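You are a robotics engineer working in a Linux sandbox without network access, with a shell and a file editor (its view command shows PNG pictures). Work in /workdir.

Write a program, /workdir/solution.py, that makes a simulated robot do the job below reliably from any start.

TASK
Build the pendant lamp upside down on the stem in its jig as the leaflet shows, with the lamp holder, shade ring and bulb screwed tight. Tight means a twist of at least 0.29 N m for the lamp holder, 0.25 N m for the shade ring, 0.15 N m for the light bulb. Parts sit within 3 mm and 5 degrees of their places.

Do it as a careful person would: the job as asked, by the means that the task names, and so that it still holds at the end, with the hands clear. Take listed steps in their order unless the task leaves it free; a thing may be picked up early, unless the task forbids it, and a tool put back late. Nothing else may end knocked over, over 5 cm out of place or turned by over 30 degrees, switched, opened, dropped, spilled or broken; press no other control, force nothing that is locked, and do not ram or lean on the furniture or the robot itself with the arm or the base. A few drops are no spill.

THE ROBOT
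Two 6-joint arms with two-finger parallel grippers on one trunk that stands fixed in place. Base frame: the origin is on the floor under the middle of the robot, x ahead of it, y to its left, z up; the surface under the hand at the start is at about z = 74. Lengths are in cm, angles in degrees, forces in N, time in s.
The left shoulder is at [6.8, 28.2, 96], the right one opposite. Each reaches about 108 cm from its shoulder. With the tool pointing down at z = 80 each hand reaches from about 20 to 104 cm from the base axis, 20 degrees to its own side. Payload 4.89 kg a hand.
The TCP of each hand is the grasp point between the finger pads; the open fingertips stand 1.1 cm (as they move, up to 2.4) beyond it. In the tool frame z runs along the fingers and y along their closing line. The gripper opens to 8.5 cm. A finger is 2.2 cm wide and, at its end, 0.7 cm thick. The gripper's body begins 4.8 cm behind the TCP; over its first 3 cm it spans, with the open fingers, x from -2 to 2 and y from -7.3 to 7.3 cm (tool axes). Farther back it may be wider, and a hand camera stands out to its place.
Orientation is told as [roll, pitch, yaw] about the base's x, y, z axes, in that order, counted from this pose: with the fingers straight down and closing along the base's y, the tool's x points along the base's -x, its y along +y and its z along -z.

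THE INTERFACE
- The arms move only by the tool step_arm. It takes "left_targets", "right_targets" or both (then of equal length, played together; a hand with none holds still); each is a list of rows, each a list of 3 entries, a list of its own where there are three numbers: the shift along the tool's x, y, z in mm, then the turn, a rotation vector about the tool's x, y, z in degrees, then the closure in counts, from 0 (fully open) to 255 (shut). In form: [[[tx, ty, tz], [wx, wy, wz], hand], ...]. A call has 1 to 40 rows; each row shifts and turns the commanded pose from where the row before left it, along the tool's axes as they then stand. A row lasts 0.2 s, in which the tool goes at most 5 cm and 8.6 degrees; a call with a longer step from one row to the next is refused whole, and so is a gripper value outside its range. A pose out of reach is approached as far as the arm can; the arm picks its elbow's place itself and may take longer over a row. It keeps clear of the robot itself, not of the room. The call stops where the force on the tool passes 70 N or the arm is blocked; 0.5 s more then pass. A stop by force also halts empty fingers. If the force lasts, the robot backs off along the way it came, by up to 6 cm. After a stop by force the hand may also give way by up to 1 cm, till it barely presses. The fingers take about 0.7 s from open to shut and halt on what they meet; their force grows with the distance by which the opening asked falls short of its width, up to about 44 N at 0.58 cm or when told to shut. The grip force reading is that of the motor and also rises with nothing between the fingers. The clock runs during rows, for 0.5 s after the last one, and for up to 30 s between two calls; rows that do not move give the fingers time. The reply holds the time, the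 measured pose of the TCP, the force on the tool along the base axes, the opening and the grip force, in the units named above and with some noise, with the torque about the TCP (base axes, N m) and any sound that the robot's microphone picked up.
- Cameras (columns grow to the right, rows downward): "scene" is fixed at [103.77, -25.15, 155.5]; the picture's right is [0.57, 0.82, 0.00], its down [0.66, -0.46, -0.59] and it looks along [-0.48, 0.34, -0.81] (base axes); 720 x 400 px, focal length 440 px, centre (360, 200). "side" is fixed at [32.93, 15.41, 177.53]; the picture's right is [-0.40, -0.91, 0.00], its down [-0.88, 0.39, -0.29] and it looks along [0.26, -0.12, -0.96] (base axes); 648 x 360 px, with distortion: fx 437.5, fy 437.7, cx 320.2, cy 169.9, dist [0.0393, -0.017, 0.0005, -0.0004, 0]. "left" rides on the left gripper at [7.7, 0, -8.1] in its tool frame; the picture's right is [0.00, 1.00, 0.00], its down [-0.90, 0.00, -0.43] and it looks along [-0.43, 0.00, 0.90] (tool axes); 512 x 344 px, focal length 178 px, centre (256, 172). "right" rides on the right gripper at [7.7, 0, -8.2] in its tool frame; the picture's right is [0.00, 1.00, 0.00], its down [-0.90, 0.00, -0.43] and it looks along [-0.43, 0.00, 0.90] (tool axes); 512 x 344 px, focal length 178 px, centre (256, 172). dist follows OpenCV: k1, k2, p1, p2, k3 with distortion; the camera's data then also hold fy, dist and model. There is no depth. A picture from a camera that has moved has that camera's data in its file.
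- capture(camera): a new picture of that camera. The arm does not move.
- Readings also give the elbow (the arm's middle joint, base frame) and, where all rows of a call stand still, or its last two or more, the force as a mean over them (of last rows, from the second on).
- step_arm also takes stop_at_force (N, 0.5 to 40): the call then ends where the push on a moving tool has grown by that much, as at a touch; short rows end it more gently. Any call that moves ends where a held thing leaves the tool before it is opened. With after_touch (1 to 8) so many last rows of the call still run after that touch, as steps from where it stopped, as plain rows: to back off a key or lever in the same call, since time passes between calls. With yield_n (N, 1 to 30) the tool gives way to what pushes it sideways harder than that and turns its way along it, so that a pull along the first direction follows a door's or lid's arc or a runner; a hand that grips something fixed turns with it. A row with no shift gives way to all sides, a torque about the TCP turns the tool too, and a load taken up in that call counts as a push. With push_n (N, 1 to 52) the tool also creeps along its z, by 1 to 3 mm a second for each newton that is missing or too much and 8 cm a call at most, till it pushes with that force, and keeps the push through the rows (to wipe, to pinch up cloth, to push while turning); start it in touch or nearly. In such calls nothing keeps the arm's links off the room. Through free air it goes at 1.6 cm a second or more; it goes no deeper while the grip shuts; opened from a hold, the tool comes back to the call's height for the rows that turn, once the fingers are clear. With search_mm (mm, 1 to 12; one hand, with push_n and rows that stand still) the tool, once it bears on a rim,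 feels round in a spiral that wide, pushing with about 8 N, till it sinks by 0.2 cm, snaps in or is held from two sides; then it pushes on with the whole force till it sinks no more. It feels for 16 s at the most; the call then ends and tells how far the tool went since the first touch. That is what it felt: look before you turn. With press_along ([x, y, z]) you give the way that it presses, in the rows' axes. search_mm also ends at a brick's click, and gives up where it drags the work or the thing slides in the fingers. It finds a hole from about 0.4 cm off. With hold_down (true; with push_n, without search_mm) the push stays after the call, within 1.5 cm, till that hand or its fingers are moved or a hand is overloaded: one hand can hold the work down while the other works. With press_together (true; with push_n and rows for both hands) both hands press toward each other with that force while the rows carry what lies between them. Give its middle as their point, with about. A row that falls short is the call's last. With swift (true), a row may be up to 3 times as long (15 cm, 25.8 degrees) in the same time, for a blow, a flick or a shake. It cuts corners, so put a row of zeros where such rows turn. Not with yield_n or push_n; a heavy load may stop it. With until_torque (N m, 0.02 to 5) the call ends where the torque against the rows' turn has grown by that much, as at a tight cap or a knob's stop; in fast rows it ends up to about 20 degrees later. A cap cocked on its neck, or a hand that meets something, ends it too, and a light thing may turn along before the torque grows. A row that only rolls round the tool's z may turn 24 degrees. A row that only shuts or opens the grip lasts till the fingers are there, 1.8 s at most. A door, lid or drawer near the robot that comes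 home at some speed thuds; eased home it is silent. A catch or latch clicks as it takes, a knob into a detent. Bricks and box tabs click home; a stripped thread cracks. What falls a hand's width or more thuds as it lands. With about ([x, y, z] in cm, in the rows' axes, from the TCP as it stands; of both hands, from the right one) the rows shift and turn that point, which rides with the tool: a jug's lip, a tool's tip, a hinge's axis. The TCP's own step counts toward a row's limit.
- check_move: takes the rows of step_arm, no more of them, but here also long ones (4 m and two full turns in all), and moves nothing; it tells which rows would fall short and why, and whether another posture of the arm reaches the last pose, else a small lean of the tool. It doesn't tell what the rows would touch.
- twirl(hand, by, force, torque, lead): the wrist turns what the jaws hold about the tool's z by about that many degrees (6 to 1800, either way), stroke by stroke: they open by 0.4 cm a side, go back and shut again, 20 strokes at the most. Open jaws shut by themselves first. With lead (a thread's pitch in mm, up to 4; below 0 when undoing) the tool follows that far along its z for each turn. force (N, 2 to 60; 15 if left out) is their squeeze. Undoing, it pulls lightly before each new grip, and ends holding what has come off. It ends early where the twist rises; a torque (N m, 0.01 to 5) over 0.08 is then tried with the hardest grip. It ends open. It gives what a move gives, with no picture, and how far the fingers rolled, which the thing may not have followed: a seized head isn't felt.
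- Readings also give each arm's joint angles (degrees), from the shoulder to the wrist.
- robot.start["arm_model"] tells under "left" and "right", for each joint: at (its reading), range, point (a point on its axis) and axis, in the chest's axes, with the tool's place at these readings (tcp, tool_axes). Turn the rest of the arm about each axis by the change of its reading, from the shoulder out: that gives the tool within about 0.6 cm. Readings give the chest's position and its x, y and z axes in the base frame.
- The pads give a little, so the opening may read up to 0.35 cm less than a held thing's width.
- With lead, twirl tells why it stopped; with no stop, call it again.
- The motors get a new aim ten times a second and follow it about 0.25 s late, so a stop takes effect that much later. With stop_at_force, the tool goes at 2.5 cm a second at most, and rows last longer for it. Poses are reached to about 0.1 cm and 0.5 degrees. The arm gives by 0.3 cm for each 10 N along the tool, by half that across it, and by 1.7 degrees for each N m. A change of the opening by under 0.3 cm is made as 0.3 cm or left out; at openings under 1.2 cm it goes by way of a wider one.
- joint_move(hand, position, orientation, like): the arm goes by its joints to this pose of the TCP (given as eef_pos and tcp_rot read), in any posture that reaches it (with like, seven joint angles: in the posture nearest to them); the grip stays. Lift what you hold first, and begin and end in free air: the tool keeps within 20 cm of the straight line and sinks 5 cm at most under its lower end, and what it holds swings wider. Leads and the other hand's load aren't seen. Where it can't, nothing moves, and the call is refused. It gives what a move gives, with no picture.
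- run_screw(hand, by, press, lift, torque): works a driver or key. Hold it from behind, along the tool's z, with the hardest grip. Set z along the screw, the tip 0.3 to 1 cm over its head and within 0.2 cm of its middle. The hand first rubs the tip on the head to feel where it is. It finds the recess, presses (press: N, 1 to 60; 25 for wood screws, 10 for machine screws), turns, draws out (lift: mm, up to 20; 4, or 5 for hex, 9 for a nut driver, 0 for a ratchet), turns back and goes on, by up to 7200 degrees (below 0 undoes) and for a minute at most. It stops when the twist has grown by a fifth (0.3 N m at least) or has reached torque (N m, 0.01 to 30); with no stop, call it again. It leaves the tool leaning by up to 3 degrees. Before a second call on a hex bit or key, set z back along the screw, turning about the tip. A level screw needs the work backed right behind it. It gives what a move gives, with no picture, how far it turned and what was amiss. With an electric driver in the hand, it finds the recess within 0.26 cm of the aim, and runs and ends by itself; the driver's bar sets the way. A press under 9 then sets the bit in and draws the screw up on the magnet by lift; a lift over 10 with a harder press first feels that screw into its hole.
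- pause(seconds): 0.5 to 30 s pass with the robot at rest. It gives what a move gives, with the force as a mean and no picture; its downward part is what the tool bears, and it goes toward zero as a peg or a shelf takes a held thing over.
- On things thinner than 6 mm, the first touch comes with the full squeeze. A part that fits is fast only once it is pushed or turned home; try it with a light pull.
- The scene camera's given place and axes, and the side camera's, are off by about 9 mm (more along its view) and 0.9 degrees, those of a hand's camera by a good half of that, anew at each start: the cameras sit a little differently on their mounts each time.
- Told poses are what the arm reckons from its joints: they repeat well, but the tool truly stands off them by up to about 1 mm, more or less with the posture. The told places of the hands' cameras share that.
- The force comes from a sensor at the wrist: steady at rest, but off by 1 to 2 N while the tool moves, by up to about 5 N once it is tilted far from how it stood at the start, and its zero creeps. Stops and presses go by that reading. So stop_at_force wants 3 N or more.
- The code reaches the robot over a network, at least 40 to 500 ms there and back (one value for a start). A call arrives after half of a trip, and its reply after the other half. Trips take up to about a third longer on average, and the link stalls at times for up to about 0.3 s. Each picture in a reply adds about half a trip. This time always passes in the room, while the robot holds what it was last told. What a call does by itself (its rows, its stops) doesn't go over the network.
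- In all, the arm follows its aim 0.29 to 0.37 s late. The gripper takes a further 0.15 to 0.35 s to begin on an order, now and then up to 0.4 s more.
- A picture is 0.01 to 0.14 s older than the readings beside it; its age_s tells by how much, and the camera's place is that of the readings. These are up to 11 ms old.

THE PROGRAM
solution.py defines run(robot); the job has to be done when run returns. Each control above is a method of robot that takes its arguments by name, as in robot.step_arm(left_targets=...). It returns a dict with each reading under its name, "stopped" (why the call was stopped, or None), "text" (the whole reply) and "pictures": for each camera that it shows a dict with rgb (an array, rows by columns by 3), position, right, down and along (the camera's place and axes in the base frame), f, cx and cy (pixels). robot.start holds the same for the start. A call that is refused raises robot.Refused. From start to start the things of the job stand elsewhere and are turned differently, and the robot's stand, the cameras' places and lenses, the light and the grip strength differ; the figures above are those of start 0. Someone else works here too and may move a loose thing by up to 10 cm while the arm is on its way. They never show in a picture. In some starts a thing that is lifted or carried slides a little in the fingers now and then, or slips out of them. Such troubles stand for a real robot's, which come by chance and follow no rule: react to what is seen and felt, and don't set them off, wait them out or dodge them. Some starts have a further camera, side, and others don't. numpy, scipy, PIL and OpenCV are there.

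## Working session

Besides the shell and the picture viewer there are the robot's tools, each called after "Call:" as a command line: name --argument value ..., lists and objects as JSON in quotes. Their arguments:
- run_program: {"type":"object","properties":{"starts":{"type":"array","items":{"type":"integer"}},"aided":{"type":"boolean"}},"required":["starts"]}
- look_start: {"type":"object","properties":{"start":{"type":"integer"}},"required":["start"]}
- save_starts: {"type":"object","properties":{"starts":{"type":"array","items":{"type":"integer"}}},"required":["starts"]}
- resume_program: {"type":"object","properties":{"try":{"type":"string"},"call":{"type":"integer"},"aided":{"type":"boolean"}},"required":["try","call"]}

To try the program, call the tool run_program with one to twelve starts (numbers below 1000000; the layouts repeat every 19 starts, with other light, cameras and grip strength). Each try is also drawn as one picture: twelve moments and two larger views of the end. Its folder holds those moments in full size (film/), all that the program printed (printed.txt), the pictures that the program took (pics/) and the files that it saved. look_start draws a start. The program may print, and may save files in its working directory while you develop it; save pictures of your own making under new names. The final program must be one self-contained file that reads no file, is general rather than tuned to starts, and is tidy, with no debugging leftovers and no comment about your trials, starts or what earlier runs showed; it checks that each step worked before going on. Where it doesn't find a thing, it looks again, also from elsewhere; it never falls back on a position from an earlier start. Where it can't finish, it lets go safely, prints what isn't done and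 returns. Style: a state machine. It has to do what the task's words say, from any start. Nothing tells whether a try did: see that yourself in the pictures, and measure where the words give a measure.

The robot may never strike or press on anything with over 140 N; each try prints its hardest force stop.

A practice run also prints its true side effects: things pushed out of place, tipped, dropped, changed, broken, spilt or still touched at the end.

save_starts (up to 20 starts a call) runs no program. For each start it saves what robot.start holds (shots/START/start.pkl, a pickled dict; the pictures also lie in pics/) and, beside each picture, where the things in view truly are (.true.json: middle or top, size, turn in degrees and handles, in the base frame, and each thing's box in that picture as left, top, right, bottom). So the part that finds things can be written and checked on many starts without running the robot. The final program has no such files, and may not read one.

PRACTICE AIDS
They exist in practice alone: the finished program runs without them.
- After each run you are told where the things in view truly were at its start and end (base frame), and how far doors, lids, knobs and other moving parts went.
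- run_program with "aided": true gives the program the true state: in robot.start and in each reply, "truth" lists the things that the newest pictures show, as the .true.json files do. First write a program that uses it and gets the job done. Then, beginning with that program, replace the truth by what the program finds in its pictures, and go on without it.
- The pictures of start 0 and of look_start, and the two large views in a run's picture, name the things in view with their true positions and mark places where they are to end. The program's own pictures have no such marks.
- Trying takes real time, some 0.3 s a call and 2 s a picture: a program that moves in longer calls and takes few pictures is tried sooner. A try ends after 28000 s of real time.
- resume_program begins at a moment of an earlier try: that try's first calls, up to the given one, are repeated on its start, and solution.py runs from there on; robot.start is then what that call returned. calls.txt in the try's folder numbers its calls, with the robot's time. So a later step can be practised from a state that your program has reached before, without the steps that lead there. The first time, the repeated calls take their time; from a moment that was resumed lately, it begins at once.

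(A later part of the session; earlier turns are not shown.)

```bash
cd /workdir; sed -E "s/ +(left|right) joints allow.*\]//" runs/017_start0/printed.txt | cut -c1-175 | awk '/#208/{p=1} p' | head -230
```

```text
   #208 359s l n1  [44.85, -5.29, 76.04] [0.0, -0.1, -0.1] F[0.2, 0.2, 0.4] T[-0.01, 0.01, 0.01] g5.47/43
   #209 360s l n5  [44.82, -5.28, 78.49] [0.0, -0.1, -0.1] F[0.5, 0.5, -0.9] T[-0.07, 0.07, -0.02] g5.47/43
   #210 362s l n2  [44.82, -5.27, 78.6] [0.0, -0.1, -0.1] F[0.4, 0.5, -0.8] T[-0.07, 0.06, 0.0] g5.47/43
   LOOK 33
      settle1 washer mid [44.9  -5.28 76.71] axis [-0.  0.  1.] tilt 0.1 m0.89 moved [ 0.07 -0.01 -0.07]  ERR [ 0.    0.02 -0.09] truetilt 0
      settle1 washer mid [44.9  -5.28 76.71] axis [-0.  0.  1.] tilt 0.1 m0.89 moved [ 0.07 -0.01 -0.07]  ERR [ 0.    0.02 -0.09] truetilt 0
   LOAD [-0.08 -0.01  1.89] [-0.  0. -1.]  ERR [ 0.    0.02 -0.09] truetilt 0
   cpu 1.0
== mount (call 211, 362s, step 3)
   #213 366s l n13  [61.93, 5.06, 90.73] [0.0, -0.1, -0.1] F[0.3, 0.6, -0.7] T[-0.1, 0.04, 0.0] g5.47/44
   LOOK 34
      settle1 washer mid [62.04  5.05 88.75] axis [0.01 0.   1.  ] tilt 0.3 m0.78 moved [ 0.02  0.   -0.08]  ERR [ 0.04  0.05 -0.15] truetilt 0
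      settle1 washer mid [62.04  5.05 88.75] axis [0.01 0.   1.  ] tilt 0.3 m0.78 moved [ 0.02  0.   -0.08]  ERR [ 0.04  0.05 -0.15] truetilt 0
   LOAD [-0.1  -0.01  1.98] [-0.01  0.   -1.  ]  ERR [ 0.04  0.05 -0.15] truetilt 0
   #216 368s l n2  [61.92, 5.07, 90.84] [0.0, -0.1, -0.1] F[0.4, 0.2, -0.9] T[-0.04, 0.05, 0.0] g5.47/43
   #217 370s l n4  [61.93, 5.04, 89.28] [0.0, -0.1, -0.1] F[0.4, 0.5, 0.1] T[-0.06, 0.07, 0.0] g5.47/44
   #218 376s l n30 {'stop_at_force': 4} [61.97, 5.04, 85.13] [0.1, -0.1, -0.1] F[0.3, 0.6, 0.2] T[-0.09, 0.01, 0.02] g5.47/43 STOP
   #219 378s l n1  [61.97, 5.04, 85.14] [0.1, -0.1, -0.1] F[0.0, 0.3, -0.6] T[-0.03, -0.01, 0.02] g6.69/0
   #220 380s l n7  [61.9, 5.05, 94.11] [0.0, -0.1, -0.1] F[0.1, 0.4, -0.9] T[-0.07, 0.0, -0.01] g6.69/0
   cpu 0.6
== inspect (call 220, 380s, step 3)
   #221 382s l n1  [61.9, 5.04, 94.11] [0.1, -0.1, -0.1] F[0.2, 0.2, -1.2] T[-0.04, 0.02, -0.01] g8.51/0
   LOOK 35
      settle1 washer mid [61.67  5.1  83.42] axis [0.12 0.09 0.99] tilt 8.7 m0.74 moved [-0.31  0.03  0.19]  ERR [-0.33  0.1   0.12] truetilt 0
INSPECT DOUBT
The washer is in its place.
   cpu 0.1
== choose (call 222, 382s, step 4)
   errand right bulb mid [52.24 -7.23 75.96] axis [0.98 0.03 0.18] tilt 79.7 m0.70 State.STAND yaw/lean (1.8980690444180945, array([-1.49, 44.98,  0.  ])) play 2.2 cost 0.41
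   cpu 0.0
== pick (call 223, 382s, step 4)
   #224 386s l n14  [51.88, 45.93, 107.95] [-0.1, -0.3, -0.2] F[0.4, 0.3, -0.5] T[-0.04, 0.04, -0.01] g8.51/0
   #225 387s l n2  [52.03, 46.08, 108.07] [0.3, 0.1, -0.2] F[0.3, 0.0, -0.6] T[-0.02, 0.02, 0.01] g8.51/0
   #226 389s l n2  [52.05, 45.95, 107.96] [0.0, -0.3, 0.3] F[0.4, 0.0, -0.5] T[-0.02, 0.07, -0.01] g8.51/0
   #227 392s r n15  [60.95, -6.96, 83.41] [-0.3, 44.9, 1.8] F[-1.3, -1.0, 2.7] T[0.12, -0.41, -0.05] g8.51/0
   #228 394s r n1  [60.95, -6.97, 83.42] [-0.3, 44.8, 1.8] F[-1.5, -0.8, 2.1] T[0.09, -0.38, -0.03] g7.04/0
   LOOK 36
      settle1 bulb mid [52.32 -7.27 76.01] axis [0.98 0.02 0.19] tilt 79.1 m0.85 moved [-0.13 -0.04  0.06]  ERR [0.02 0.03 0.11] truetilt 80
      settle1 bulb mid [52.3  -7.27 75.96] axis [0.98 0.02 0.18] tilt 79.7 m0.86 moved [-0.02 -0.    0.  ]  ERR [-0.    0.03  0.06] truetilt 80
   #231 396s r n1  [60.95, -6.97, 83.42] [-0.3, 44.8, 1.8] F[-1.7, -0.7, 2.3] T[0.08, -0.41, -0.02] g6.72/0
   #232 398s r n4  [56.8, -7.19, 79.14] [-0.3, 44.8, 1.3] F[-1.1, -0.2, 2.7] T[0.06, -0.4, 0.0] g6.72/0
   LOOK 37
      settle2 bulb mid [52.3  -7.3  75.97] axis [0.98 0.02 0.18] tilt 79.8 m0.76 moved [ 0.   -0.02  0.01]  ERR [-0.    0.    0.07] truetilt 80
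      settle2 bulb mid [52.3  -7.3  75.96] axis [0.98 0.02 0.18] tilt 79.7 m0.76 moved [-0. -0.  0.]  ERR [-0.    0.    0.06] truetilt 80
   #235 400s r n1  [56.81, -7.19, 79.15] [-0.3, 44.8, 1.3] F[-1.0, -0.1, 2.7] T[0.05, -0.4, 0.01] g6.72/0
   #236 401s r n3  [56.08, -7.27, 78.44] [-0.3, 44.8, 1.3] F[-1.3, -0.4, 2.2] T[0.08, -0.36, -0.02] g6.72/0
   #237 404s r n7 {'stop_at_force': 6} [54.69, -7.31, 77.02] [-0.3, 44.8, 1.3] F[-1.0, -0.6, 2.3] T[0.1, -0.34, -0.04] g6.72/0
   #238 405s r n1  [54.7, -7.32, 77.04] [-0.3, 44.8, 0.8] F[-1.1, -0.2, 2.2] T[0.03, -0.34, 0.01] g4.45/19
   #239 407s r n5  [54.67, -7.33, 79.49] [-0.3, 44.8, 0.8] F[-2.0, -0.4, 1.5] T[0.07, -0.39, -0.03] g4.45/19
   #240 408s r n2  [54.66, -7.19, 79.47] [0.0, 45.0, 1.4] F[-1.7, -0.5, 1.4] T[0.08, -0.37, -0.04] g4.45/18
   LOOK 38
      settle1 bulb mid [52.21 -7.26 78.39] axis [0.99 0.02 0.17] tilt 80.3 m0.65 moved [-0.04 -0.01 -0.01]  ERR [ 0.01 -0.06 -0.01] truetilt 80
      settle1 bulb mid [50.89 -7.27 77.92] axis [0.8  0.02 0.59] tilt 53.6 m0.44 moved [-0.01  0.01  0.06]  ERR [-1.31 -0.07 -0.48] truetilt 80
   LOAD [ 0.97 -0.01  2.5 ] [-0.58 -0.   -0.82]  ERR [ 0.01 -0.06 -0.01] truetilt 80
   cpu 0.5
== stand (call 241, 408s, step 4)
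   #243 413s r n14  [61.96, -24.89, 84.67] [-0.1, -35.2, 1.7] F[-0.1, 1.5, -1.9] T[-0.2, -0.18, -0.14] g4.45/19
   #244 414s r n2  [61.8, -24.88, 84.65] [-0.1, -35.1, 1.3] F[0.7, 1.5, -2.3] T[-0.21, -0.11, -0.15] g4.45/19
   LOOK 39
      settle1 bulb mid [ 62.49 -24.87  82.06] axis [-0.04 -0.    1.  ] tilt 2.1 m0.44 moved [0.04 0.01 0.01]  ERR [-0.01  0.03  0.06] truetilt 0
      settle1 bulb mid [ 61.66 -24.9   82.17] axis [-0.27 -0.01  0.96] tilt 15.8 m0.49 moved [0.14 0.01 0.09]  ERR [-0.84  0.    0.17] truetilt 0
   LOAD [ 0.93 -0.    2.51] [-0.55 -0.   -0.84]  ERR [-0.02  0.03  0.06] truetilt 0
   #247 416s r n2  [61.85, -24.91, 84.76] [0.1, -33.1, 1.2] F[1.0, 1.3, -2.4] T[-0.18, -0.08, -0.13] g4.45/19
   #248 422s r n27 {'stop_at_force': 4} [61.85, -24.92, 80.96] [0.0, -33.1, 1.2] F[1.2, 1.5, -0.8] T[-0.19, -0.06, -0.13] g4.45/19 STOP
   #249 424s r n1  [61.85, -24.92, 80.96] [0.0, -33.1, 1.2] F[0.6, 1.6, -1.7] T[-0.21, -0.09, -0.15] g5.73/0
   #250 426s r n6  [58.02, -25.03, 86.79] [0.0, -33.1, 1.2] F[0.8, 1.6, -2.7] T[-0.2, -0.13, -0.16] g5.73/0
   cpu 0.4
== choose (call 250, 426s, step 4)
   errand left shade mid [68.15 25.49 75.82] axis [-0. -0.  1.] tilt 0.0 m0.72 State.MOUNT yaw/lean (-1.0023281733281365e-32, array([-10.,   0.,   0.])) play 2.2 cost 0.00
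   cpu 0.3
== pick (call 251, 426s, step 4)
   #252 429s r n11  [51.97, -45.97, 108.04] [0.1, 0.0, 0.0] F[-0.1, 0.2, 0.1] T[-0.03, -0.02, 0.01] g5.73/0
   #253 432s l n11  [68.15, 35.24, 87.5] [-10.1, 0.0, 0.2] F[0.5, 0.6, 0.1] T[-0.11, 0.06, 0.0] g8.51/0
   #254 434s l n1  [68.14, 35.25, 87.51] [-10.1, 0.0, 0.2] F[0.1, 0.8, -0.2] T[-0.15, 0.01, 0.01] g7.04/0
   LOOK 40
      settle1 shade mid [68.33 25.44 75.78] axis [ 0.01 -0.    1.  ] tilt 0.5 m0.78 moved [-0.02 -0.05 -0.03]  ERR [-0.07  0.04 -0.02] truetilt 0
      settle1 shade mid [68.34 25.44 75.81] axis [ 0. -0.  1.] tilt 0.0 m0.78 moved [ 0.01 -0.   -0.01]  ERR [-0.06  0.04  0.01] truetilt 0
   #257 436s l n1  [68.14, 35.25, 87.51] [-10.1, 0.0, 0.2] F[0.2, 0.6, -0.1] T[-0.12, 0.02, 0.0] g2.64/0
   #258 438s l n5  [68.35, 34.23, 81.65] [-10.1, 0.0, 0.2] F[0.1, 0.8, 0.1] T[-0.14, 0.01, 0.0] g2.64/0
   #259 439s l n2  [68.28, 34.13, 81.6] [-10.1, 0.0, 0.2] F[0.6, 0.8, -0.2] T[-0.12, 0.09, 0.01] g2.64/0
   LOOK 41
      settle2 shade mid [68.33 25.43 75.79] axis [ 0. -0.  1.] tilt 0.3 m0.81 moved [-0.01 -0.01 -0.02]  ERR [-0.07  0.03 -0.01] truetilt 0
      settle2 shade mid [68.33 25.43 75.79] axis [ 0. -0.  1.] tilt 0.1 m0.81 moved [ 0.    0.   -0.02]  ERR [-0.07  0.03 -0.01] truetilt 0
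   #262 441s l n1  [68.29, 34.14, 81.6] [-10.1, 0.0, 0.2] F[0.4, 0.6, 0.1] T[-0.09, 0.06, 0.01] g2.64/0
   #263 443s l n3  [68.35, 33.94, 80.53] [-10.1, 0.0, 0.2] F[0.5, 0.9, -0.5] T[-0.12, 0.07, 0.01] g2.64/0
   #264 445s l n7 {'stop_at_force': 6} [68.32, 33.61, 78.52] [-10.1, 0.0, 0.2] F[0.2, 0.8, 0.1] T[-0.12, 0.03, -0.01] g2.64/0
   #265 447s l n1  [68.33, 33.62, 78.49] [-9.8, 0.0, -0.3] F[0.3, 1.3, -0.1] T[-0.01, 0.01, 0.01] g0.51/42
   #266 449s l n5  [68.32, 33.62, 81.09] [-9.8, 0.0, -0.3] F[0.3, 0.7, -2.5] T[0.03, 0.03, 0.0] g0.51/43
   LOOK 42
      settle1 shade mid [68.07 25.49 78.46] axis [0.   0.01 1.  ] tilt 0.8 m0.78 moved [-0.25  0.06  0.06]  ERR [-0.03 -0.01 -0.04] truetilt 1
      settle1 shade mid [68.07 25.5  78.46] axis [0.   0.01 1.  ] tilt 0.8 m0.78 moved [-0.05  0.03 -0.13]  ERR [-0.03 -0.   -0.04] truetilt 1
   LOAD [ 0.2  -7.56  3.98] [-0.   -0.16 -0.99]  ERR [-0.03 -0.01 -0.05] truetilt 1
   cpu 1.3
== mount (call 267, 449s, step 4)
   #269 453s l n15  [62.17, 13.12, 93.16] [-9.0, -0.3, -0.3] F[0.1, 0.8, -2.4] T[0.01, 0.01, 0.01] g0.51/42
   #270 454s l n2  [62.18, 13.18, 93.21] [-9.0, -0.3, -0.3] F[0.6, 0.4, -2.3] T[0.05, 0.07, -0.01] g0.51/42
   LOOK 43
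      settle1 shade mid [61.95  5.1  90.47] axis [-0. -0.  1.] tilt 0.2 m0.81 moved [0.01 0.01 0.01]  ERR [-0.05  0.1  -0.03] truetilt 0
      settle1 shade mid [61.95  5.1  90.47] axis [-0. -0.  1.] tilt 0.2 m0.81 moved [0.01 0.01 0.01]  ERR [-0.05  0.1  -0.03] truetilt 0
   LOAD [ 0.2  -7.55  3.97] [-0.   -0.16 -0.99]  ERR [-0.05  0.1  -0.03] truetilt 0
   #273 456s l n2  [62.18, 13.17, 93.19] [-9.1, 0.0, -0.3] F[0.3, 0.5, -2.2] T[0.04, 0.03, 0.02] g0.51/43
   #274 458s l n3  [62.21, 13.18, 91.6] [-9.1, 0.0, -0.3] F[0.5, 0.6, -2.3] T[0.04, 0.07, -0.02] g0.51/42
   #275 464s l n28 {'stop_at_force': 4} [62.23, 13.14, 87.94] [-9.1, 0.0, -0.3] F[0.2, 0.8, -2.4] T[-0.02, 0.04, -0.01] g0.51/42 STOP
   #276 466s l n1  [62.24, 13.14, 87.95] [-9.1, 0.0, -0.3] F[0.8, 0.9, -0.5] T[-0.15, 0.1, -0.03] g1.68/0
   #277 468s l n7  [62.18, 14.55, 96.85] [-9.1, 0.0, -0.3] F[1.2, 1.3, -1.1] T[-0.21, 0.17, -0.03] g1.68/0
   cpu 0.6
== inspect (call 277, 468s, step 4)
   #278 470s l n1  [62.18, 14.55, 96.85] [-9.1, 0.0, -0.3] F[0.8, 1.3, -1.0] T[-0.23, 0.12, -0.02] g8.51/0
   LOOK 44
      settle1 shade mid [61.94  5.05 85.27] axis [ 0.01 -0.    1.  ] tilt 0.4 m0.77 moved [-0.03 -0.01  0.04]  ERR [-0.06  0.05 -0.03] truetilt 0
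The shade is in its place.
   cpu 0.1
== choose (call 279, 470s, step 5)
   errand right washer mid [ 62.16 -17.    74.21] axis [0. 0. 1.] tilt 0.0 m0.86 State.MOUNT yaw/lean (-50.00000000000001, array([0., 0., 0.])) play 2.2 cost 0.50
   cpu 0.3
== pick (call 280, 470s, step 5)
   #281 474s l n12  [52.04, 45.99, 108.08] [0.1, 0.0, -0.2] F[0.2, 0.2, -0.7] T[-0.05, 0.04, -0.01] g8.51/0
   #282 478s r n13  [62.1, -16.96, 85.07] [0.1, 0.0, -50.1] F[0.2, -0.3, -0.1] T[0.03, 0.02, 0.0] g5.73/0
   #283 479s r n1  [62.11, -16.97, 85.08] [0.1, 0.0, -50.1] F[0.3, -0.4, -0.1] T[0.05, 0.03, -0.01] g7.71/0
   LOOK 45
      settle1 washer mid [ 62.18 -17.1   74.11] axis [-0.01  0.04  1.  ] tilt 2.5 m0.95 moved [ 0.01  0.09 -0.1 ]  ERR [-0.02 -0.   -0.09] truetilt 0
      settle1 washer mid [ 62.15 -17.07  74.22] axis [-0.  0.  1.] tilt 0.0 m0.95 moved [-0.03  0.03 -0.  ]  ERR [-0.05  0.03  0.02] truetilt 0
   #286 481s r n1  [62.11, -16.97, 85.08] [0.1, 0.0, -50.1] F[0.3, -0.1, -0.1] T[0.01, 0.02, 0.0] g7.71/0
   #287 482s r n4  [62.06, -17.05, 79.11] [0.1, 0.0, -50.1] F[0.2, 0.3, 0.1] T[-0.05, 0.0, 0.01] g7.71/0
   #288 484s r n2  [62.23, -17.03, 79.13] [0.1, 0.0, -50.1] F[0.1, 0.4, -0.1] T[-0.07, 0.0, 0.01] g7.71/0
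   #289 485s r n2  [62.15, -17.12, 79.02] [0.1, 0.0, -50.1] F[0.3, 0.5, 0.0] T[-0.08, 0.02, 0.02] g7.71/0
   LOOK 46
      settle2 washer mid [ 62.17 -17.11  74.15] axis [-0.02  0.02  1.  ] tilt 1.7 m0.94 moved [ 0.02 -0.04 -0.06]  ERR [-0.03 -0.01 -0.05] truetilt 0
      settle2 washer mid [ 62.16 -17.1   74.21] axis [0. 0. 1.] tilt 0.0 m0.95 moved [-0.01  0.02 -0.  ]  ERR [-0.04  0.    0.01] truetilt 0
   #292 487s r n1  [62.15, -17.12, 79.02] [0.1, 0.0, -50.1] F[0.2, 0.3, 0.0] T[-0.04, 0.01, 0.01] g7.71/0
   #293 488s r n3  [62.11, -17.17, 78.04] [0.1, 0.0, -50.1] F[0.5, 0.2, 0.1] T[-0.04, 0.04, 0.01] g7.71/0
   #294 490s r n2  [62.19, -17.07, 78.03] [-0.4, -0.1, -49.6] F[0.5, 0.0, 0.6] T[-0.02, 0.04, 0.01] g7.71/0
   #295 491s r n2  [62.19, -17.07, 78.14] [0.1, 0.0, -50.1] F[0.4, -0.1, 0.0] T[0.0, 0.04, 0.0] g7.71/0
   #296 493s r n7 {'stop_at_force': 6} [62.07, -17.16, 76.11] [0.1, 0.0, -50.1] F[0.2, -0.1, 0.3] T[0.0, 0.0, 0.02] g7.71/0
   #297 496s r n1  [62.07, -17.16, 76.12] [0.1, 0.0, -50.1] F[0.2, 0.0, 0.3] T[-0.02, 0.01, 0.02] g5.31/43
   #298 498s r n5  [62.05, -17.17, 78.64] [0.1, 0.0, -50.1] F[0.3, 0.2, -0.3] T[-0.04, 0.01, 0.0] g5.31/44
   #299 499s r n2  [62.11, -17.08, 78.53] [0.1, 0.0, -50.1] F[0.2, 0.3, -0.5] T[-0.04, 0.01, 0.0] g5.31/43
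   LOOK 47
      settle1 washer mid [ 62.13 -17.13  76.62] axis [-0.    0.02  1.  ] tilt 1.2 m0.86 moved [ 0.01 -0.04 -0.01]  ERR [ 0.03 -0.03  0.02] truetilt 0
      settle1 washer mid [ 62.13 -17.13  76.62] axis [-0.    0.02  1.  ] tilt 1.2 m0.86 moved [ 0.01 -0.04 -0.01]  ERR [ 0.03 -0.03  0.02] truetilt 0
   LOAD [-0.05 -0.02  1.91] [ 0.02  0.01 -1.  ]  ERR [ 0.03 -0.03  0.02] truetilt 0
   cpu 1.1
== mount (call 300, 499s, step 5)
   #302 503s r n14  [62.01, 5.09, 90.86] [0.6, 0.9, -50.1] F[0.4, -0.4, -0.4] T[0.05, 0.02, 0.01] g5.31/44
   LOOK 48
      settle1 washer mid [62.    5.12 89.03] axis [ 0.02 -0.02  1.  ] tilt 1.7 m0.83 moved [-0.02  0.05  0.08]  ERR [-0.    0.02  0.13] truetilt 1
      settle1 washer mid [62.    5.11 89.01] axis [ 0.02 -0.02  1.  ] tilt 1.5 m0.83 moved [-0.14  0.19  0.26]  ERR [0.   0.01 0.11] truetilt 1
   LOAD [ 0.01 -0.01  1.83] [-0.01  0.01 -1.  ]  ERR [-0.    0.02  0.13] truetilt 1
   #305 505s r n2  [62.04, 5.02, 90.79] [0.5, -0.7, -50.1] F[0.3, 0.2, -0.2] T[-0.05, 0.01, -0.01] g5.31/44
   #306 507s r n4  [61.96, 5.06, 89.15] [0.5, -0.6, -50.1] F[0.3, 0.4, 0.1] T[-0.05, 0.02, 0.02] g5.31/43
   #307 512s r n25 {'stop_at_force': 4} [62.0, 4.98, 85.94] [0.5, -0.6, -50.1] F[0.5, 0.0, 1.5] T[-0.01, 0.05, 0.02] g5.31/43 STOP
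   #308 514s r n1  [61.99, 4.98, 85.94] [0.5, -0.6, -50.1] F[0.4, 0.1, 0.5] T[-0.02, 0.03, 0.02] g6.53/0
   #309 516s r n8  [61.9, 5.02, 94.96] [0.5, -0.6, -50.1] F[0.2, 0.1, -0.5] T[-0.02, 0.01, -0.02] g6.53/0
   cpu 0.8
== inspect (call 309, 516s, step 5)
   #310 518s r n1  [61.91, 5.02, 94.96] [0.5, -0.6, -50.1] F[0.5, 0.1, -0.6] T[-0.01, 0.05, -0.01] g8.51/0
   LOOK 49
      settle1 washer mid [62.01  5.02 84.02] axis [-0. -0.  1.] tilt 0.1 m0.00 moved [ 0.01  0.02 -0.01]  ERR [0.01 0.02 0.02] truetilt 0
INSPECT DOUBT
The washer is in its place.
   cpu 0.1
== choose (call 311, 518s, step 6)
   errand right shade ring mid [ 72.99 -19.86  74.76] axis [0. 0. 1.] tilt 0.0 m0.76 State.MOUNT yaw/lean (0.0, array([0., 0., 0.])) play 2.2 cost 0.00
   cpu 0.3
== pick (call 312, 518s, step 6)
   #313 522s r n11  [73.01, -19.79, 85.64] [0.2, -0.1, -0.1] F[0.6, 0.4, 0.1] T[-0.06, 0.06, -0.01] g8.51/0
   #314 523s r n2  [72.95, -19.89, 85.56] [0.2, -0.1, -0.1] F[0.7, 0.1, 0.4] T[-0.02, 0.09, -0.01] g8.51/0
   #315 524s r n1  [72.95, -19.88, 85.55] [-0.2, 0.2, -0.1] F[0.7, 0.6, 0.3] T[-0.1, 0.08, -0.01] g7.04/0
   LOOK 50
      settle1 shade ring mid [ 72.98 -20.05  74.68] axis [-0.02  0.    1.  ] tilt 0.9 m0.81 moved [-0.01  0.01 -0.08]  ERR [ 0.08 -0.05 -0.02] truetilt 0
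      settle1 shade ring mid [ 72.96 -20.05  74.76] axis [-0. -0.  1.] tilt 0.0 m0.81 moved [-0.03 -0.   -0.  ]  ERR [ 0.06 -0.05  0.06] truetilt 0
   #318 526s r n1  [72.95, -19.88, 85.56] [-0.2, 0.2, -0.1] F[0.4, 0.6, 0.0] T[-0.1, 0.04, -0.02] g7.04/0
   #319 528s r n5  [72.97, -20.09, 79.56] [-0.2, 0.2, -0.1] F[0.6, -0.1, 0.4] T[0.01, 0.06, 0.0] g7.04/0
   LOOK 51
      settle2 shade ring mid [ 72.98 -20.06  74.7 ] axis [-0.01  0.    1.  ] tilt 0.8 m0.82 moved [ 0.02 -0.01 -0.07]  ERR [ 0.08 -0.06 -0.  ] truetilt 0
      settle2 shade ring mid [ 72.95 -20.06  74.76] axis [-0.  0.  1.] tilt 0.0 m0.82 moved [-0.03  0.   -0.01]  ERR [ 0.05 -0.06  0.06] truetilt 0
   #322 530s r n1  [72.97, -20.1, 79.56] [-0.2, 0.2, -0.1] F[0.2, -0.1, 0.5] T[-0.01, 0.02, 0.0] g7.04/0
   #323 532s r n3  [72.98, -20.06, 78.6] [-0.2, 0.2, -0.1] F[0.0, 0.1, 0.3] T[-0.02, -0.02, 0.02] g7.04/0
   #324 534s r n7 {'stop_at_force': 6} [73.0, -20.08, 76.62] [-0.2, 0.2, -0.1] F[0.2, 0.4, 0.4] T[-0.05, 0.0, 0.01] g7.04/0
   #325 536s r n1  [72.98, -20.11, 76.64] [-0.2, 0.1, -0.1] F[1.0, 0.7, 2.3] T[-0.04, 0.05, -0.01] g4.77/44
   #326 538s r n5  [72.94, -20.1, 79.05] [-0.2, 0.2, -0.1] F[0.4, 0.3, -0.7] T[-0.04, 0.03, 0.0] g4.77/44
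   LOOK 52
      settle1 shade ring mid [ 72.93 -20.13  77.17] axis [-0.01  0.    1.  ] tilt 0.8 m0.84 moved [ 0.02 -0.03 -0.  ]  ERR [ 0.03 -0.03 -0.03] truetilt 0
      settle1 shade ring mid [ 72.93 -20.13  77.16] axis [-0.02  0.    1.  ] tilt 0.9 m0.84 moved [-0.18 -0.03  0.19]  ERR [ 0.03 -0.03 -0.04] truetilt 0
   LOAD [ 0.01 -0.03  1.88] [ 0.02 -0.   -1.  ]  ERR [ 0.03 -0.03 -0.03] truetilt 0
   cpu 1.2
== mount (call 327, 538s, step 6)
   #329 544s r n22  [61.91, 4.99, 91.24] [-0.2, 1.0, 119.9] F[0.4, 0.0, 0.3] T[0.0, 0.03, 0.01] g4.72/42
   #330 545s r n2  [61.91, 4.99, 91.38] [-0.1, 1.0, 119.9] F[0.3, 0.0, 0.3] T[-0.02, 0.02, 0.01] g4.72/42
   LOOK 53
      settle1 shade ring mid [61.98  4.95 89.51] axis [-0.    0.01  1.  ] tilt 0.6 m0.54 moved [ 0.02 -0.02  0.01]  ERR [-0.02  0.05  0.01] truetilt 1
      settle1 shade ring mid [61.98  4.94 89.52] axis [-0.01  0.01  1.  ] tilt 0.7 m0.54 moved [-0.17  0.32 -0.39]  ERR [-0.02  0.04  0.02] truetilt 1
   LOAD [ 0.03 -0.03  1.87] [ 0.01 -0.   -1.  ]  ERR [-0.02  0.05  0.01] truetilt 1
   #333 547s r n2  [61.91, 4.99, 91.38] [0.1, 0.5, 119.9] F[0.2, -0.1, 0.7] T[-0.01, 0.0, 0.0] g4.72/42
   #334 549s r n3  [61.91, 4.99, 89.81] [0.1, 0.5, 119.9] F[0.7, 0.4, 0.3] T[-0.07, 0.09, 0.02] g4.72/43
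   #335 553s r n16 {'stop_at_force': 4} [61.97, 5.06, 87.86] [0.0, 0.5, 119.9] F[0.8, 0.6, 0.0] T[0.0, 0.02, 0.02] g4.67/41 STOP
   cpu 0.7
== screw (call 335, 553s, step 6)
   #336 562s r n30 {'push_n': 4, 'until_torque': 0.1} [61.95, 4.95, 87.69] [-0.1, 0.8, -119.8] F[2.4, 1.8, 4.3] T[-0.02, 0.05, 0.04] g4.67/40
   #337 563s r n1  [61.95, 4.96, 87.69] [-0.2, 0.8, -119.9] F[0.4, 0.0, 0.3] T[-0.02, 0.04, 0.0] g5.68/0
   #338 565s r n2  [61.99, 4.98, 87.55] [0.4, -0.1, -119.9] F[0.3, -0.2, 0.1] T[0.02, 0.03, 0.01] g5.68/0
   #339 566s r n2  [61.99, 4.99, 87.64] [-0.1, -0.1, -119.9] F[0.2, 0.0, 0.2] T[-0.02, 0.01, 0.0] g5.68/0
   #340 569s r n12  [61.98, 4.99, 87.64] [0.1, -0.3, 119.9] F[0.2, 0.2, 0.0] T[-0.03, 0.0, 0.0] g5.68/0
   #341 571s r n1  [62.0, 5.0, 87.67] [0.0, -0.3, 119.9] F[0.0, 0.3, 0.2] T[-0.07, -0.03, -0.03] g4.67/44
   #342 582s r n30 {'push_n': 4, 'until_torque': 0.1} [61.99, 5.01, 87.49] [-0.1, 0.1, -120.2] F[1.9, 2.4, 2.8] T[-0.05, -0.01, 0.05] g4.67/43
   #343 584s r n1  [61.99, 5.0, 87.37] [-0.1, 0.1, -120.3] F[0.3, 0.4, 0.2] T[-0.06, 0.02, 0.01] g5.63/0
   #344 585s r n2  [61.99, 5.0, 87.38] [-0.1, 0.1, -120.3] F[0.2, 0.5, 0.3] T[-0.07, 0.0, 0.0] g5.63/0
   #345 586s r n2  [61.98, 5.0, 87.46] [-0.1, -0.4, -120.3] F[0.1, 0.1, -0.1] T[-0.03, -0.02, 0.0] g5.63/0
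   #346 590s r n13  [62.0, 5.02, 87.49] [0.2, 0.0, 120.3] F[-0.2, 0.5, 0.0] T[-0.08, -0.05, 0.01] g5.63/0
   #347 592s r n1  [61.99, 5.02, 87.5] [0.2, 0.0, 120.2] F[-0.3, 0.5, 0.0] T[-0.09, -0.06, -0.03] g4.67/43
   #348 601s r n30 {'push_n': 4, 'until_torque': 0.1} [61.99, 5.01, 87.33] [0.2, -0.1, -119.9] F[-0.3, 0.4, 2.9] T[-0.06, 0.01, 0.04] g4.67/43
   #349 602s r n1  [61.98, 5.02, 87.23] [0.2, -0.1, -120.0] F[0.0, 0.1, 0.2] T[-0.02, -0.03, 0.0] g5.63/0
   #350 604s r n2  [61.98, 5.01, 87.24] [-0.3, -0.1, -120.0] F[0.1, 0.2, 0.1] T[-0.03, -0.01, 0.0] g5.63/0
   #351 607s r n12  [61.99, 5.01, 87.18] [0.2, 0.1, 120.1] F[0.4, 0.0, 0.0] T[0.0, 0.04, 0.0] g5.63/0
   #352 609s r n1  [61.99, 5.02, 87.2] [0.2, 0.1, 120.2] F[0.3, -0.1, 0.1] T[0.01, 0.02, -0.02] g4.67/44
   #353 619s r n30 {'push_n': 4, 'until_torque': 0.1} [62.0, 5.01, 87.02] [0.1, 0.1, -120.0] F[-0.2, -0.1, 3.3] T[-0.15, -0.22, 0.05] g4.67/43
   #354 621s r n1  [61.99, 5.01, 86.93] [0.0, 0.1, -120.1] F[0.6, 0.2, 0.3] T[-0.02, 0.07, 0.01] g5.63/0
   #355 622s r n2  [61.95, 4.92, 87.02] [-0.5, -0.4, -120.1] F[0.4, 0.0, 0.2] T[0.0, 0.04, 0.02] g5.63/0
   #356 623s r n2  [61.94, 5.06, 87.11] [0.0, 0.1, -120.1] F[0.4, -0.2, -0.6] T[0.02, 0.02, 0.0] g5.63/0
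   #357 627s r n13  [61.94, 5.06, 87.12] [-0.4, 0.2, 120.1] F[0.0, -0.1, -0.3] T[0.0, -0.02, 0.0] g5.63/0
   #358 629s r n1  [61.93, 5.07, 87.14] [-0.4, 0.2, 120.1] F[0.2, -0.1, -0.2] T[-0.01, 0.03, -0.02] g4.67/44
   #359 638s r n30 {'push_n': 4, 'until_torque': 0.1} [61.9, 4.92, 87.0] [0.4, -0.1, -119.7] F[0.3, -3.4, 2.9] T[-0.17, 0.19, 0.04] g4.67/43
   #360 640s r n1  [61.91, 4.91, 87.0] [0.4, -0.1, -119.8] F[0.1, 0.4, 0.0] T[-0.06, 0.0, 0.01] g5.63/0
   #361 641s r n2  [62.08, 5.16, 86.89] [-0.1, 0.0, -119.8] F[-0.2, -0.2, 0.0] T[0.02, -0.07, 0.01] g5.63/0
   #362 642s r n2  [61.99, 5.0, 86.99] [-0.1, 0.0, -119.8] F[0.1, 0.1, 0.3] T[-0.03, -0.04, 0.02] g5.63/0
   #363 646s r n12  [61.97, 5.01, 87.0] [0.0, -0.2, 119.8] F[0.1, -0.3, -0.1] T[0.03, -0.01, 0.01] g5.63/0
   #364 648s r n1  [61.99, 5.02, 87.01] [-0.1, -0.2, 119.8] F[0.4, 0.2, -0.1] T[-0.04, 0.01, -0.03] g4.64/43
   #365 658s r n30 {'push_n': 4, 'until_torque': 0.1} [61.95, 4.98, 86.82] [0.1, 0.3, -119.8] F[-0.4, -0.5, 2.7] T[-0.05, 0.03, 0.1] g4.64/44
   #366 660s r n1  [61.94, 4.97, 86.73] [0.1, 0.3, -119.9] F[0.2, 0.5, 0.1] T[-0.07, 0.02, -0.01] g5.63/0
   #367 661s r n2  [62.01, 5.06, 86.67] [-0.5, -0.2, -119.9] F[0.0, 0.2, 0.2] T[-0.02, -0.02, -0.01] g5.63/0
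```

```bash
cd /workdir; sed -E "s/ +(left|right) joints allow.*\]//" runs/017_start0/printed.txt | cut -c1-175 | awk '/#368/{p=1} p' | head -120; ls runs/017_start0; grep -n "search_mm" -B3 -A2 runs/017_start0/printed.txt | cut -c1-420 | head -30
```

```text
   #368 662s r n2  [61.94, 4.95, 86.76] [0.2, 0.3, -119.9] F[0.1, 0.3, -0.3] T[-0.05, 0.01, -0.01] g5.63/0
   #369 663s r n2  [61.99, 5.03, 86.88] [0.1, -0.2, -119.9] F[0.4, 0.2, 0.0] T[-0.03, 0.03, -0.01] g5.63/0
   #370 666s r n12  [61.99, 5.04, 86.88] [0.0, 0.0, 119.9] F[0.2, 0.2, -0.2] T[-0.04, 0.0, 0.01] g5.63/0
   #371 669s r n1  [61.96, 5.03, 86.9] [0.1, 0.0, 119.9] F[0.1, 0.0, 0.0] T[-0.01, -0.01, 0.01] g4.64/43
   #372 670s r n30 {'push_n': 4, 'until_torque': 0.1} [61.96, 5.03, 86.89] [0.1, 0.0, 117.9] F[0.6, -0.1, 0.5] T[-0.05, -0.01, -0.15] g4.64/43 STOP
   #373 671s r n2  [61.96, 5.03, 86.89] [0.1, 0.0, 115.7] F[0.5, -0.4, 0.0] T[0.03, 0.04, 0.19] g4.64/43
   #374 672s r n2  [61.96, 5.03, 86.89] [0.0, 0.0, 113.0] F[0.7, -0.1, -0.1] T[-0.07, 0.08, 0.29] g4.64/44
   #375 673s r n2  [61.97, 5.03, 86.89] [0.0, 0.0, 109.9] F[3.3, 1.2, -0.1] T[-0.04, 0.05, 0.35] g4.64/43
   #376 674s r n0 {'seconds': 0.5} [61.97, 5.03, 86.89] [0.1, 0.0, 109.6] F[-1.3, -1.0, 0.9] T[0.18, -0.32, 0.15] g4.64/43  
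   #377 676s r n0 {'seconds': 0.5} [61.97, 5.03, 86.89] [0.1, 0.0, 109.5] F[-2.0, -1.5, 1.9] T[-0.04, 0.09, 0.12] g4.64/43  
   #378 677s r n0 {'seconds': 0.5} [61.97, 5.02, 86.89] [0.0, 0.0, 109.5] F[0.0, -0.6, 0.8] T[-0.16, 0.33, 0.08] g4.64/42  
   #379 678s r n2  [61.97, 5.02, 86.89] [0.0, 0.0, 107.2] F[-1.1, -1.1, 1.5] T[-0.15, 0.22, 0.41] g4.64/43
   #380 679s r n0 {'seconds': 0.5} [61.97, 5.02, 86.89] [0.0, 0.0, 106.8] F[-2.8, -2.1, 2.3] T[0.03, 0.03, 0.23] g4.64/43  
   #381 680s r n0 {'seconds': 0.5} [61.97, 5.02, 86.89] [0.0, 0.0, 106.7] F[-2.5, -1.6, 2.4] T[-0.11, 0.12, 0.14] g4.64/43  
   #382 682s r n0 {'seconds': 0.5} [61.97, 5.02, 86.89] [0.0, 0.0, 106.6] F[0.2, -0.1, 0.3] T[-0.24, 0.37, 0.13] g4.64/43  
   #383 683s r n2  [61.97, 5.02, 86.88] [0.0, 0.0, 104.3] F[0.7, -0.3, -0.1] T[0.21, -0.34, 0.48] g4.64/43
   #384 684s r n0 {'seconds': 0.5} [61.97, 5.02, 86.88] [0.0, 0.0, 103.8] F[-1.6, -0.7, 1.5] T[-0.21, 0.28, 0.29] g4.64/42  
   #385 685s r n0 {'seconds': 0.5} [61.97, 5.02, 86.88] [0.0, 0.0, 103.6] F[0.6, -0.4, -0.2] T[0.22, -0.47, 0.14] g4.64/42  
   #386 686s r n0 {'seconds': 0.5} [61.97, 5.02, 86.88] [0.0, 0.0, 103.6] F[-2.4, -1.4, 2.7] T[-0.1, 0.15, 0.14] g4.64/43  
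   #387 687s r n2  [61.97, 5.02, 86.88] [0.0, 0.0, 101.6] F[0.6, -0.6, -0.1] T[0.2, -0.35, 0.5] g4.64/43
   #388 689s r n0 {'seconds': 0.5} [61.97, 5.02, 86.88] [0.0, 0.0, 101.0] F[3.2, 0.3, -0.2] T[0.18, -0.03, 0.36] g4.64/43  
   #389 690s r n0 {'seconds': 0.5} [61.97, 5.02, 86.88] [0.0, 0.0, 100.7] F[-1.3, -1.2, 0.5] T[0.19, -0.41, 0.2] g4.64/43  
   #390 691s r n0 {'seconds': 0.5} [61.97, 5.02, 86.88] [0.0, 0.0, 100.6] F[-0.1, -0.5, -0.1] T[0.18, -0.43, 0.12] g4.64/43  
   #391 692s r n2  [61.97, 5.02, 86.88] [0.0, 0.0, 98.7] F[0.9, -0.3, -0.3] T[-0.06, 0.24, 0.71] g4.64/42
   #392 694s r n0 {'seconds': 0.5} [61.97, 5.02, 86.88] [0.0, 0.0, 98.1] F[-2.0, -1.6, 1.6] T[0.13, -0.37, 0.42] g4.64/43  
   #393 695s r n0 {'seconds': 0.5} [61.97, 5.02, 86.88] [0.0, 0.0, 97.9] F[-1.6, -1.1, 1.4] T[0.1, -0.36, 0.28] g4.64/43  
   #394 696s r n0 {'seconds': 0.5} [61.97, 5.02, 86.88] [0.0, 0.0, 97.7] F[0.2, -0.4, 0.3] T[0.11, -0.54, 0.18] g4.64/43  
   #395 697s r n2  [61.97, 5.03, 86.88] [0.0, 0.0, 95.7] F[1.3, -0.2, 0.2] T[0.02, 0.19, 0.76] g4.64/43
   #396 698s r n0 {'seconds': 0.5} [61.97, 5.03, 86.88] [0.0, 0.0, 95.1] F[2.6, 0.7, 0.2] T[0.06, 0.14, 0.42] g4.64/44  
   #397 699s r n0 {'seconds': 0.5} [61.97, 5.02, 86.88] [0.0, 0.0, 94.8] F[2.5, 1.0, -0.1] T[0.05, 0.24, 0.27] g4.64/43  
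   #398 700s r n0 {'seconds': 0.5} [61.98, 5.02, 86.88] [0.1, 0.0, 94.7] F[-0.5, -0.4, 1.2] T[-0.15, 0.2, 0.26] g4.64/43  
   #399 702s r n2  [61.98, 5.03, 86.88] [0.1, 0.0, 93.2] F[0.1, -0.5, -0.1] T[0.07, -0.04, 0.89] g4.64/43
   #400 703s r n0 {'seconds': 0.5} [61.98, 5.03, 86.87] [0.1, 0.0, 92.4] F[-3.7, -1.0, 3.0] T[-0.18, -0.09, 0.7] g4.64/44  
   #401 704s r n0 {'seconds': 0.5} [61.98, 5.03, 86.87] [0.1, 0.0, 92.1] F[0.9, -0.5, 0.2] T[0.0, -0.58, 0.34] g4.64/43  
   #402 705s r n0 {'seconds': 0.5} [61.98, 5.03, 86.87] [0.1, 0.0, 91.9] F[4.4, 0.7, -0.2] T[0.15, 0.37, 0.14] g4.64/43  
   #403 707s r n1  [61.98, 5.03, 86.87] [0.1, 0.0, 91.4] F[0.5, 0.0, 0.1] T[0.0, 0.04, -0.02] g5.84/0
   #404 709s r n7  [61.98, 5.04, 95.89] [0.1, 0.0, 91.4] F[0.2, -0.2, -0.3] T[0.02, 0.0, -0.01] g5.84/0
   cpu 0.4
== inspect (call 404, 709s, step 6)
   #405 710s r n1  [61.97, 5.04, 95.89] [0.1, 0.0, 91.4] F[0.3, -0.1, -0.4] T[0.0, -0.01, -0.02] g8.51/0
   LOOK 54
      settle1 shade ring mid [62.01  4.95 84.92] axis [0. 0. 1.] tilt 0.3 m0.42 moved [ 0.01 -0.06 -0.06]  ERR [ 0.01 -0.05  0.02] truetilt 0
The shade ring is in its place.
   cpu 0.1
== choose (call 406, 710s, step 7)
   errand right bulb mid [ 62.5  -24.91  78.35] axis [-0. -0.  1.] tilt 0.0 m1.00 State.MOUNT yaw/lean (0.0, array([0., 0., 0.])) play 2.2 cost 0.00
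   cpu 0.1
== pick (call 407, 710s, step 7)
   #408 715s r n15  [62.72, -24.95, 89.95] [0.0, -0.2, 0.4] F[0.2, 0.3, -0.2] T[-0.04, 0.0, -0.01] g8.51/0
   #409 716s r n2  [62.5, -24.88, 90.04] [0.3, 0.2, -0.1] F[0.7, 0.0, -0.1] T[0.0, 0.07, -0.01] g8.51/0
   #410 718s r n1  [62.51, -24.88, 90.05] [0.3, 0.2, -0.1] F[0.2, 0.3, -0.1] T[-0.04, 0.01, -0.01] g7.04/0
   LOOK 55
      settle1 bulb mid [ 62.43 -24.86  78.37] axis [-0.01  0.01  1.  ] tilt 0.7 m0.54 moved [-0.08  0.05  0.02]  ERR [0.03 0.04 0.07] truetilt 0
   #413 720s r n1  [62.51, -24.88, 90.05] [0.3, 0.2, -0.1] F[0.6, -0.1, -0.1] T[0.01, 0.06, -0.01] g6.72/0
   #414 722s r n4  [62.43, -24.86, 84.06] [0.3, 0.2, -0.1] F[0.0, -0.3, 0.2] T[0.04, -0.03, 0.0] g6.72/0
   LOOK 56
      settle2 bulb mid [ 62.45 -24.9   78.34] axis [-0.03  0.01  1.  ] tilt 1.7 m0.59 moved [-0.18 -0.04 -0.03]  ERR [0.05 0.   0.04] truetilt 0
   #417 723s r n1  [62.43, -24.86, 84.07] [0.3, 0.2, -0.1] F[0.0, -0.1, 0.4] T[0.0, -0.02, 0.0] g6.72/0
   #418 725s r n3  [62.53, -24.92, 83.07] [0.3, 0.2, -0.1] F[-0.1, -0.4, 0.6] T[0.05, -0.03, -0.01] g6.72/0
   #419 727s r n7 {'stop_at_force': 6} [62.54, -24.89, 81.05] [0.3, 0.2, -0.1] F[0.4, -0.2, 0.3] T[0.02, 0.03, 0.01] g6.72/0
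   #420 729s r n1  [62.53, -24.89, 81.06] [0.3, 0.2, -0.1] F[0.3, -0.1, 0.3] T[0.0, 0.03, 0.01] g4.45/17
   #421 731s r n5  [62.51, -24.92, 83.53] [0.3, 0.2, -0.1] F[0.1, -0.2, -0.8] T[0.02, -0.02, -0.03] g4.45/17
   LOOK 57
      settle1 bulb mid [ 62.22 -24.92  80.94] axis [-0.04 -0.    1.  ] tilt 2.1 m0.48 moved [-0.21  0.    0.13]  ERR [-0.18 -0.02  0.24] truetilt 0
      settle1 bulb mid [ 61.53 -24.92  81.57] axis [-0.17  0.    0.99] tilt 9.7 m0.50 moved [-0.04  0.01 -0.05]  ERR [-0.87 -0.02  0.87] truetilt 0
   LOAD [ 0.28 -0.01  2.59] [ 0.04  0.   -1.  ]  ERR [-0.18 -0.02  0.24] truetilt 0
   cpu 0.7
== mount (call 422, 731s, step 7)
   #424 737s r n22  [61.81, 5.37, 95.22] [0.1, 2.0, 119.8] F[0.1, -0.6, -0.2] T[0.08, -0.01, -0.02] g4.45/17
   LOOK 58
      settle1 bulb mid [62.03  4.98 92.82] axis [ 0.02 -0.02  1.  ] tilt 1.4 m0.34 moved [ 0.03 -0.07  0.18]  ERR [ 0.13 -0.12  0.32] truetilt 3
      settle1 bulb mid [61.88  5.2  92.55] axis [-0.    0.04  1.  ] tilt 2.2 m0.38 moved [ 0.11 -0.26  0.27]  ERR [-0.02  0.1   0.05] truetilt 3
mount: the bulb is not to be seen in the fingers
== recover (call 425, 737s, step 7)
   #426 739s l n3  [52.05, 45.94, 113.08] [0.1, 0.0, -0.2] F[-0.2, 0.3, -1.3] T[-0.05, -0.05, -0.02] g8.51/0
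   #427 740s l n2  [51.97, 45.99, 112.97] [0.1, 0.0, -0.2] F[-0.2, 0.5, -1.1] T[-0.08, -0.02, -0.01] g8.51/0
   cpu 0.0
== finish (call 427, 740s, step 7)
   #428 742s l n4  [52.0, 46.0, 108.03] [0.1, 0.0, -0.2] F[-0.3, 0.2, -0.6] T[-0.04, -0.02, 0.02] g8.51/0
   #429 746s r n19  [52.06, -46.03, 108.04] [0.1, 0.0, -0.1] F[0.2, 0.5, -0.1] T[-0.07, 0.0, 0.0] g4.45/16
   cpu 0.0
Not done: bulb
calls.txt
film
film.png
log.pkl
pics
printed.txt
solution.py
104-   #78 116s l n2  [61.9, 5.09, 86.23] [-0.2, 1.5, 0.2] F[0.6, 0.4, -0.4] T[-0.07, 0.08, 0.01] g2.40/44  left joints allow a turn about the tool's z of: [190.0, -150.0]
105-   #79 118s l n4  [61.85, 5.13, 84.64] [-0.2, 1.5, 0.2] F[0.2, 0.0, 0.0] T[-0.02, 0.04, 0.0] g2.40/44  left joints allow a turn about the tool's z of: [190.0, -150.0]
106-   #80 119s l n25 {'stop_at_force': 4} [61.88, 5.14, 84.32] [-0.2, 1.5, 0.2] F[0.1, 0.1, 0.3] T[-0.02, 0.0, 0.02] g2.40/43 STOP left joints allow a turn about the tool's z of: [190.0, -150.0]
107:   #81 125s l n3 {'push_n': 5, 'search_mm': 3} [61.98, 5.1, 81.27] [-0.3, 1.3, 0.2] F[0.5, 0.1, 0.3] T[-0.03, 0.06, 0.0] g2.40/44 STOP left joints allow a turn about the tool's z of: [190.0, -150.0] | the left tool went since the first touch: [0.11, -0.02, -3.02] | stopped in row 3 (left hand): it sank and bears again, or is held from two sides; the commanded pose is now the measured one
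108-   #82 127s l n1  [61.98, 5.1, 81.27] [-0.3, 1.3, 0.2] F[0.7, 0.3, -0.2] T[-0.04, 0.11, 0.0] g3.55/0  left joints allow a turn about the tool's z of: [190.0, -150.0]
109-   #83 129s l n8  [62.16, 5.17, 90.3] [-0.3, 1.2, 0.2] F[0.1, 0.1, -0.6] T[-0.01, 0.02, 0.0] g3.55/0  left joints allow a turn about the tool's z of: [190.0, -150.0]
--
189-   #131 189s l n2  [61.98, 4.99, 89.68] [-0.1, 1.0, 109.9] F[0.5, 0.4, -0.2] T[-0.05, 0.08, 0.02] g3.84/43  left joints allow a turn about the tool's z of: [300.0, -40.0]
190-   #132 190s l n3  [62.02, 4.94, 88.12] [-0.1, 1.0, 109.9] F[0.2, 0.3, -0.5] T[-0.06, 0.04, -0.01] g3.84/43  left joints allow a turn about the tool's z of: [300.0, -40.0]
191-   #133 192s l n8 {'stop_at_force': 4} [62.01, 4.94, 87.77] [-0.1, 1.0, 109.9] F[-0.1, 0.6, 0.8] T[-0.1, 0.0, 0.04] g3.84/43 STOP left joints allow a turn about the tool's z of: [300.0, -40.0]
192:   #134 199s l n3 {'push_n': 5, 'search_mm': 3} [61.99, 5.02, 87.43] [0.1, 0.6, 109.9] F[-0.1, -0.8, 0.2] T[0.01, 0.0, 0.01] g3.81/44 STOP left joints allow a turn about the tool's z of: [300.0, -40.0] | the left tool went since the first touch: [-0.04, 0.1, -0.33] | stopped in row 3 (left hand): it sank and bears again, or is held from two sides; the commanded pose is now the measured one
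193-   cpu 0.5
194-== screw (call 134, 199s, step 2)
```

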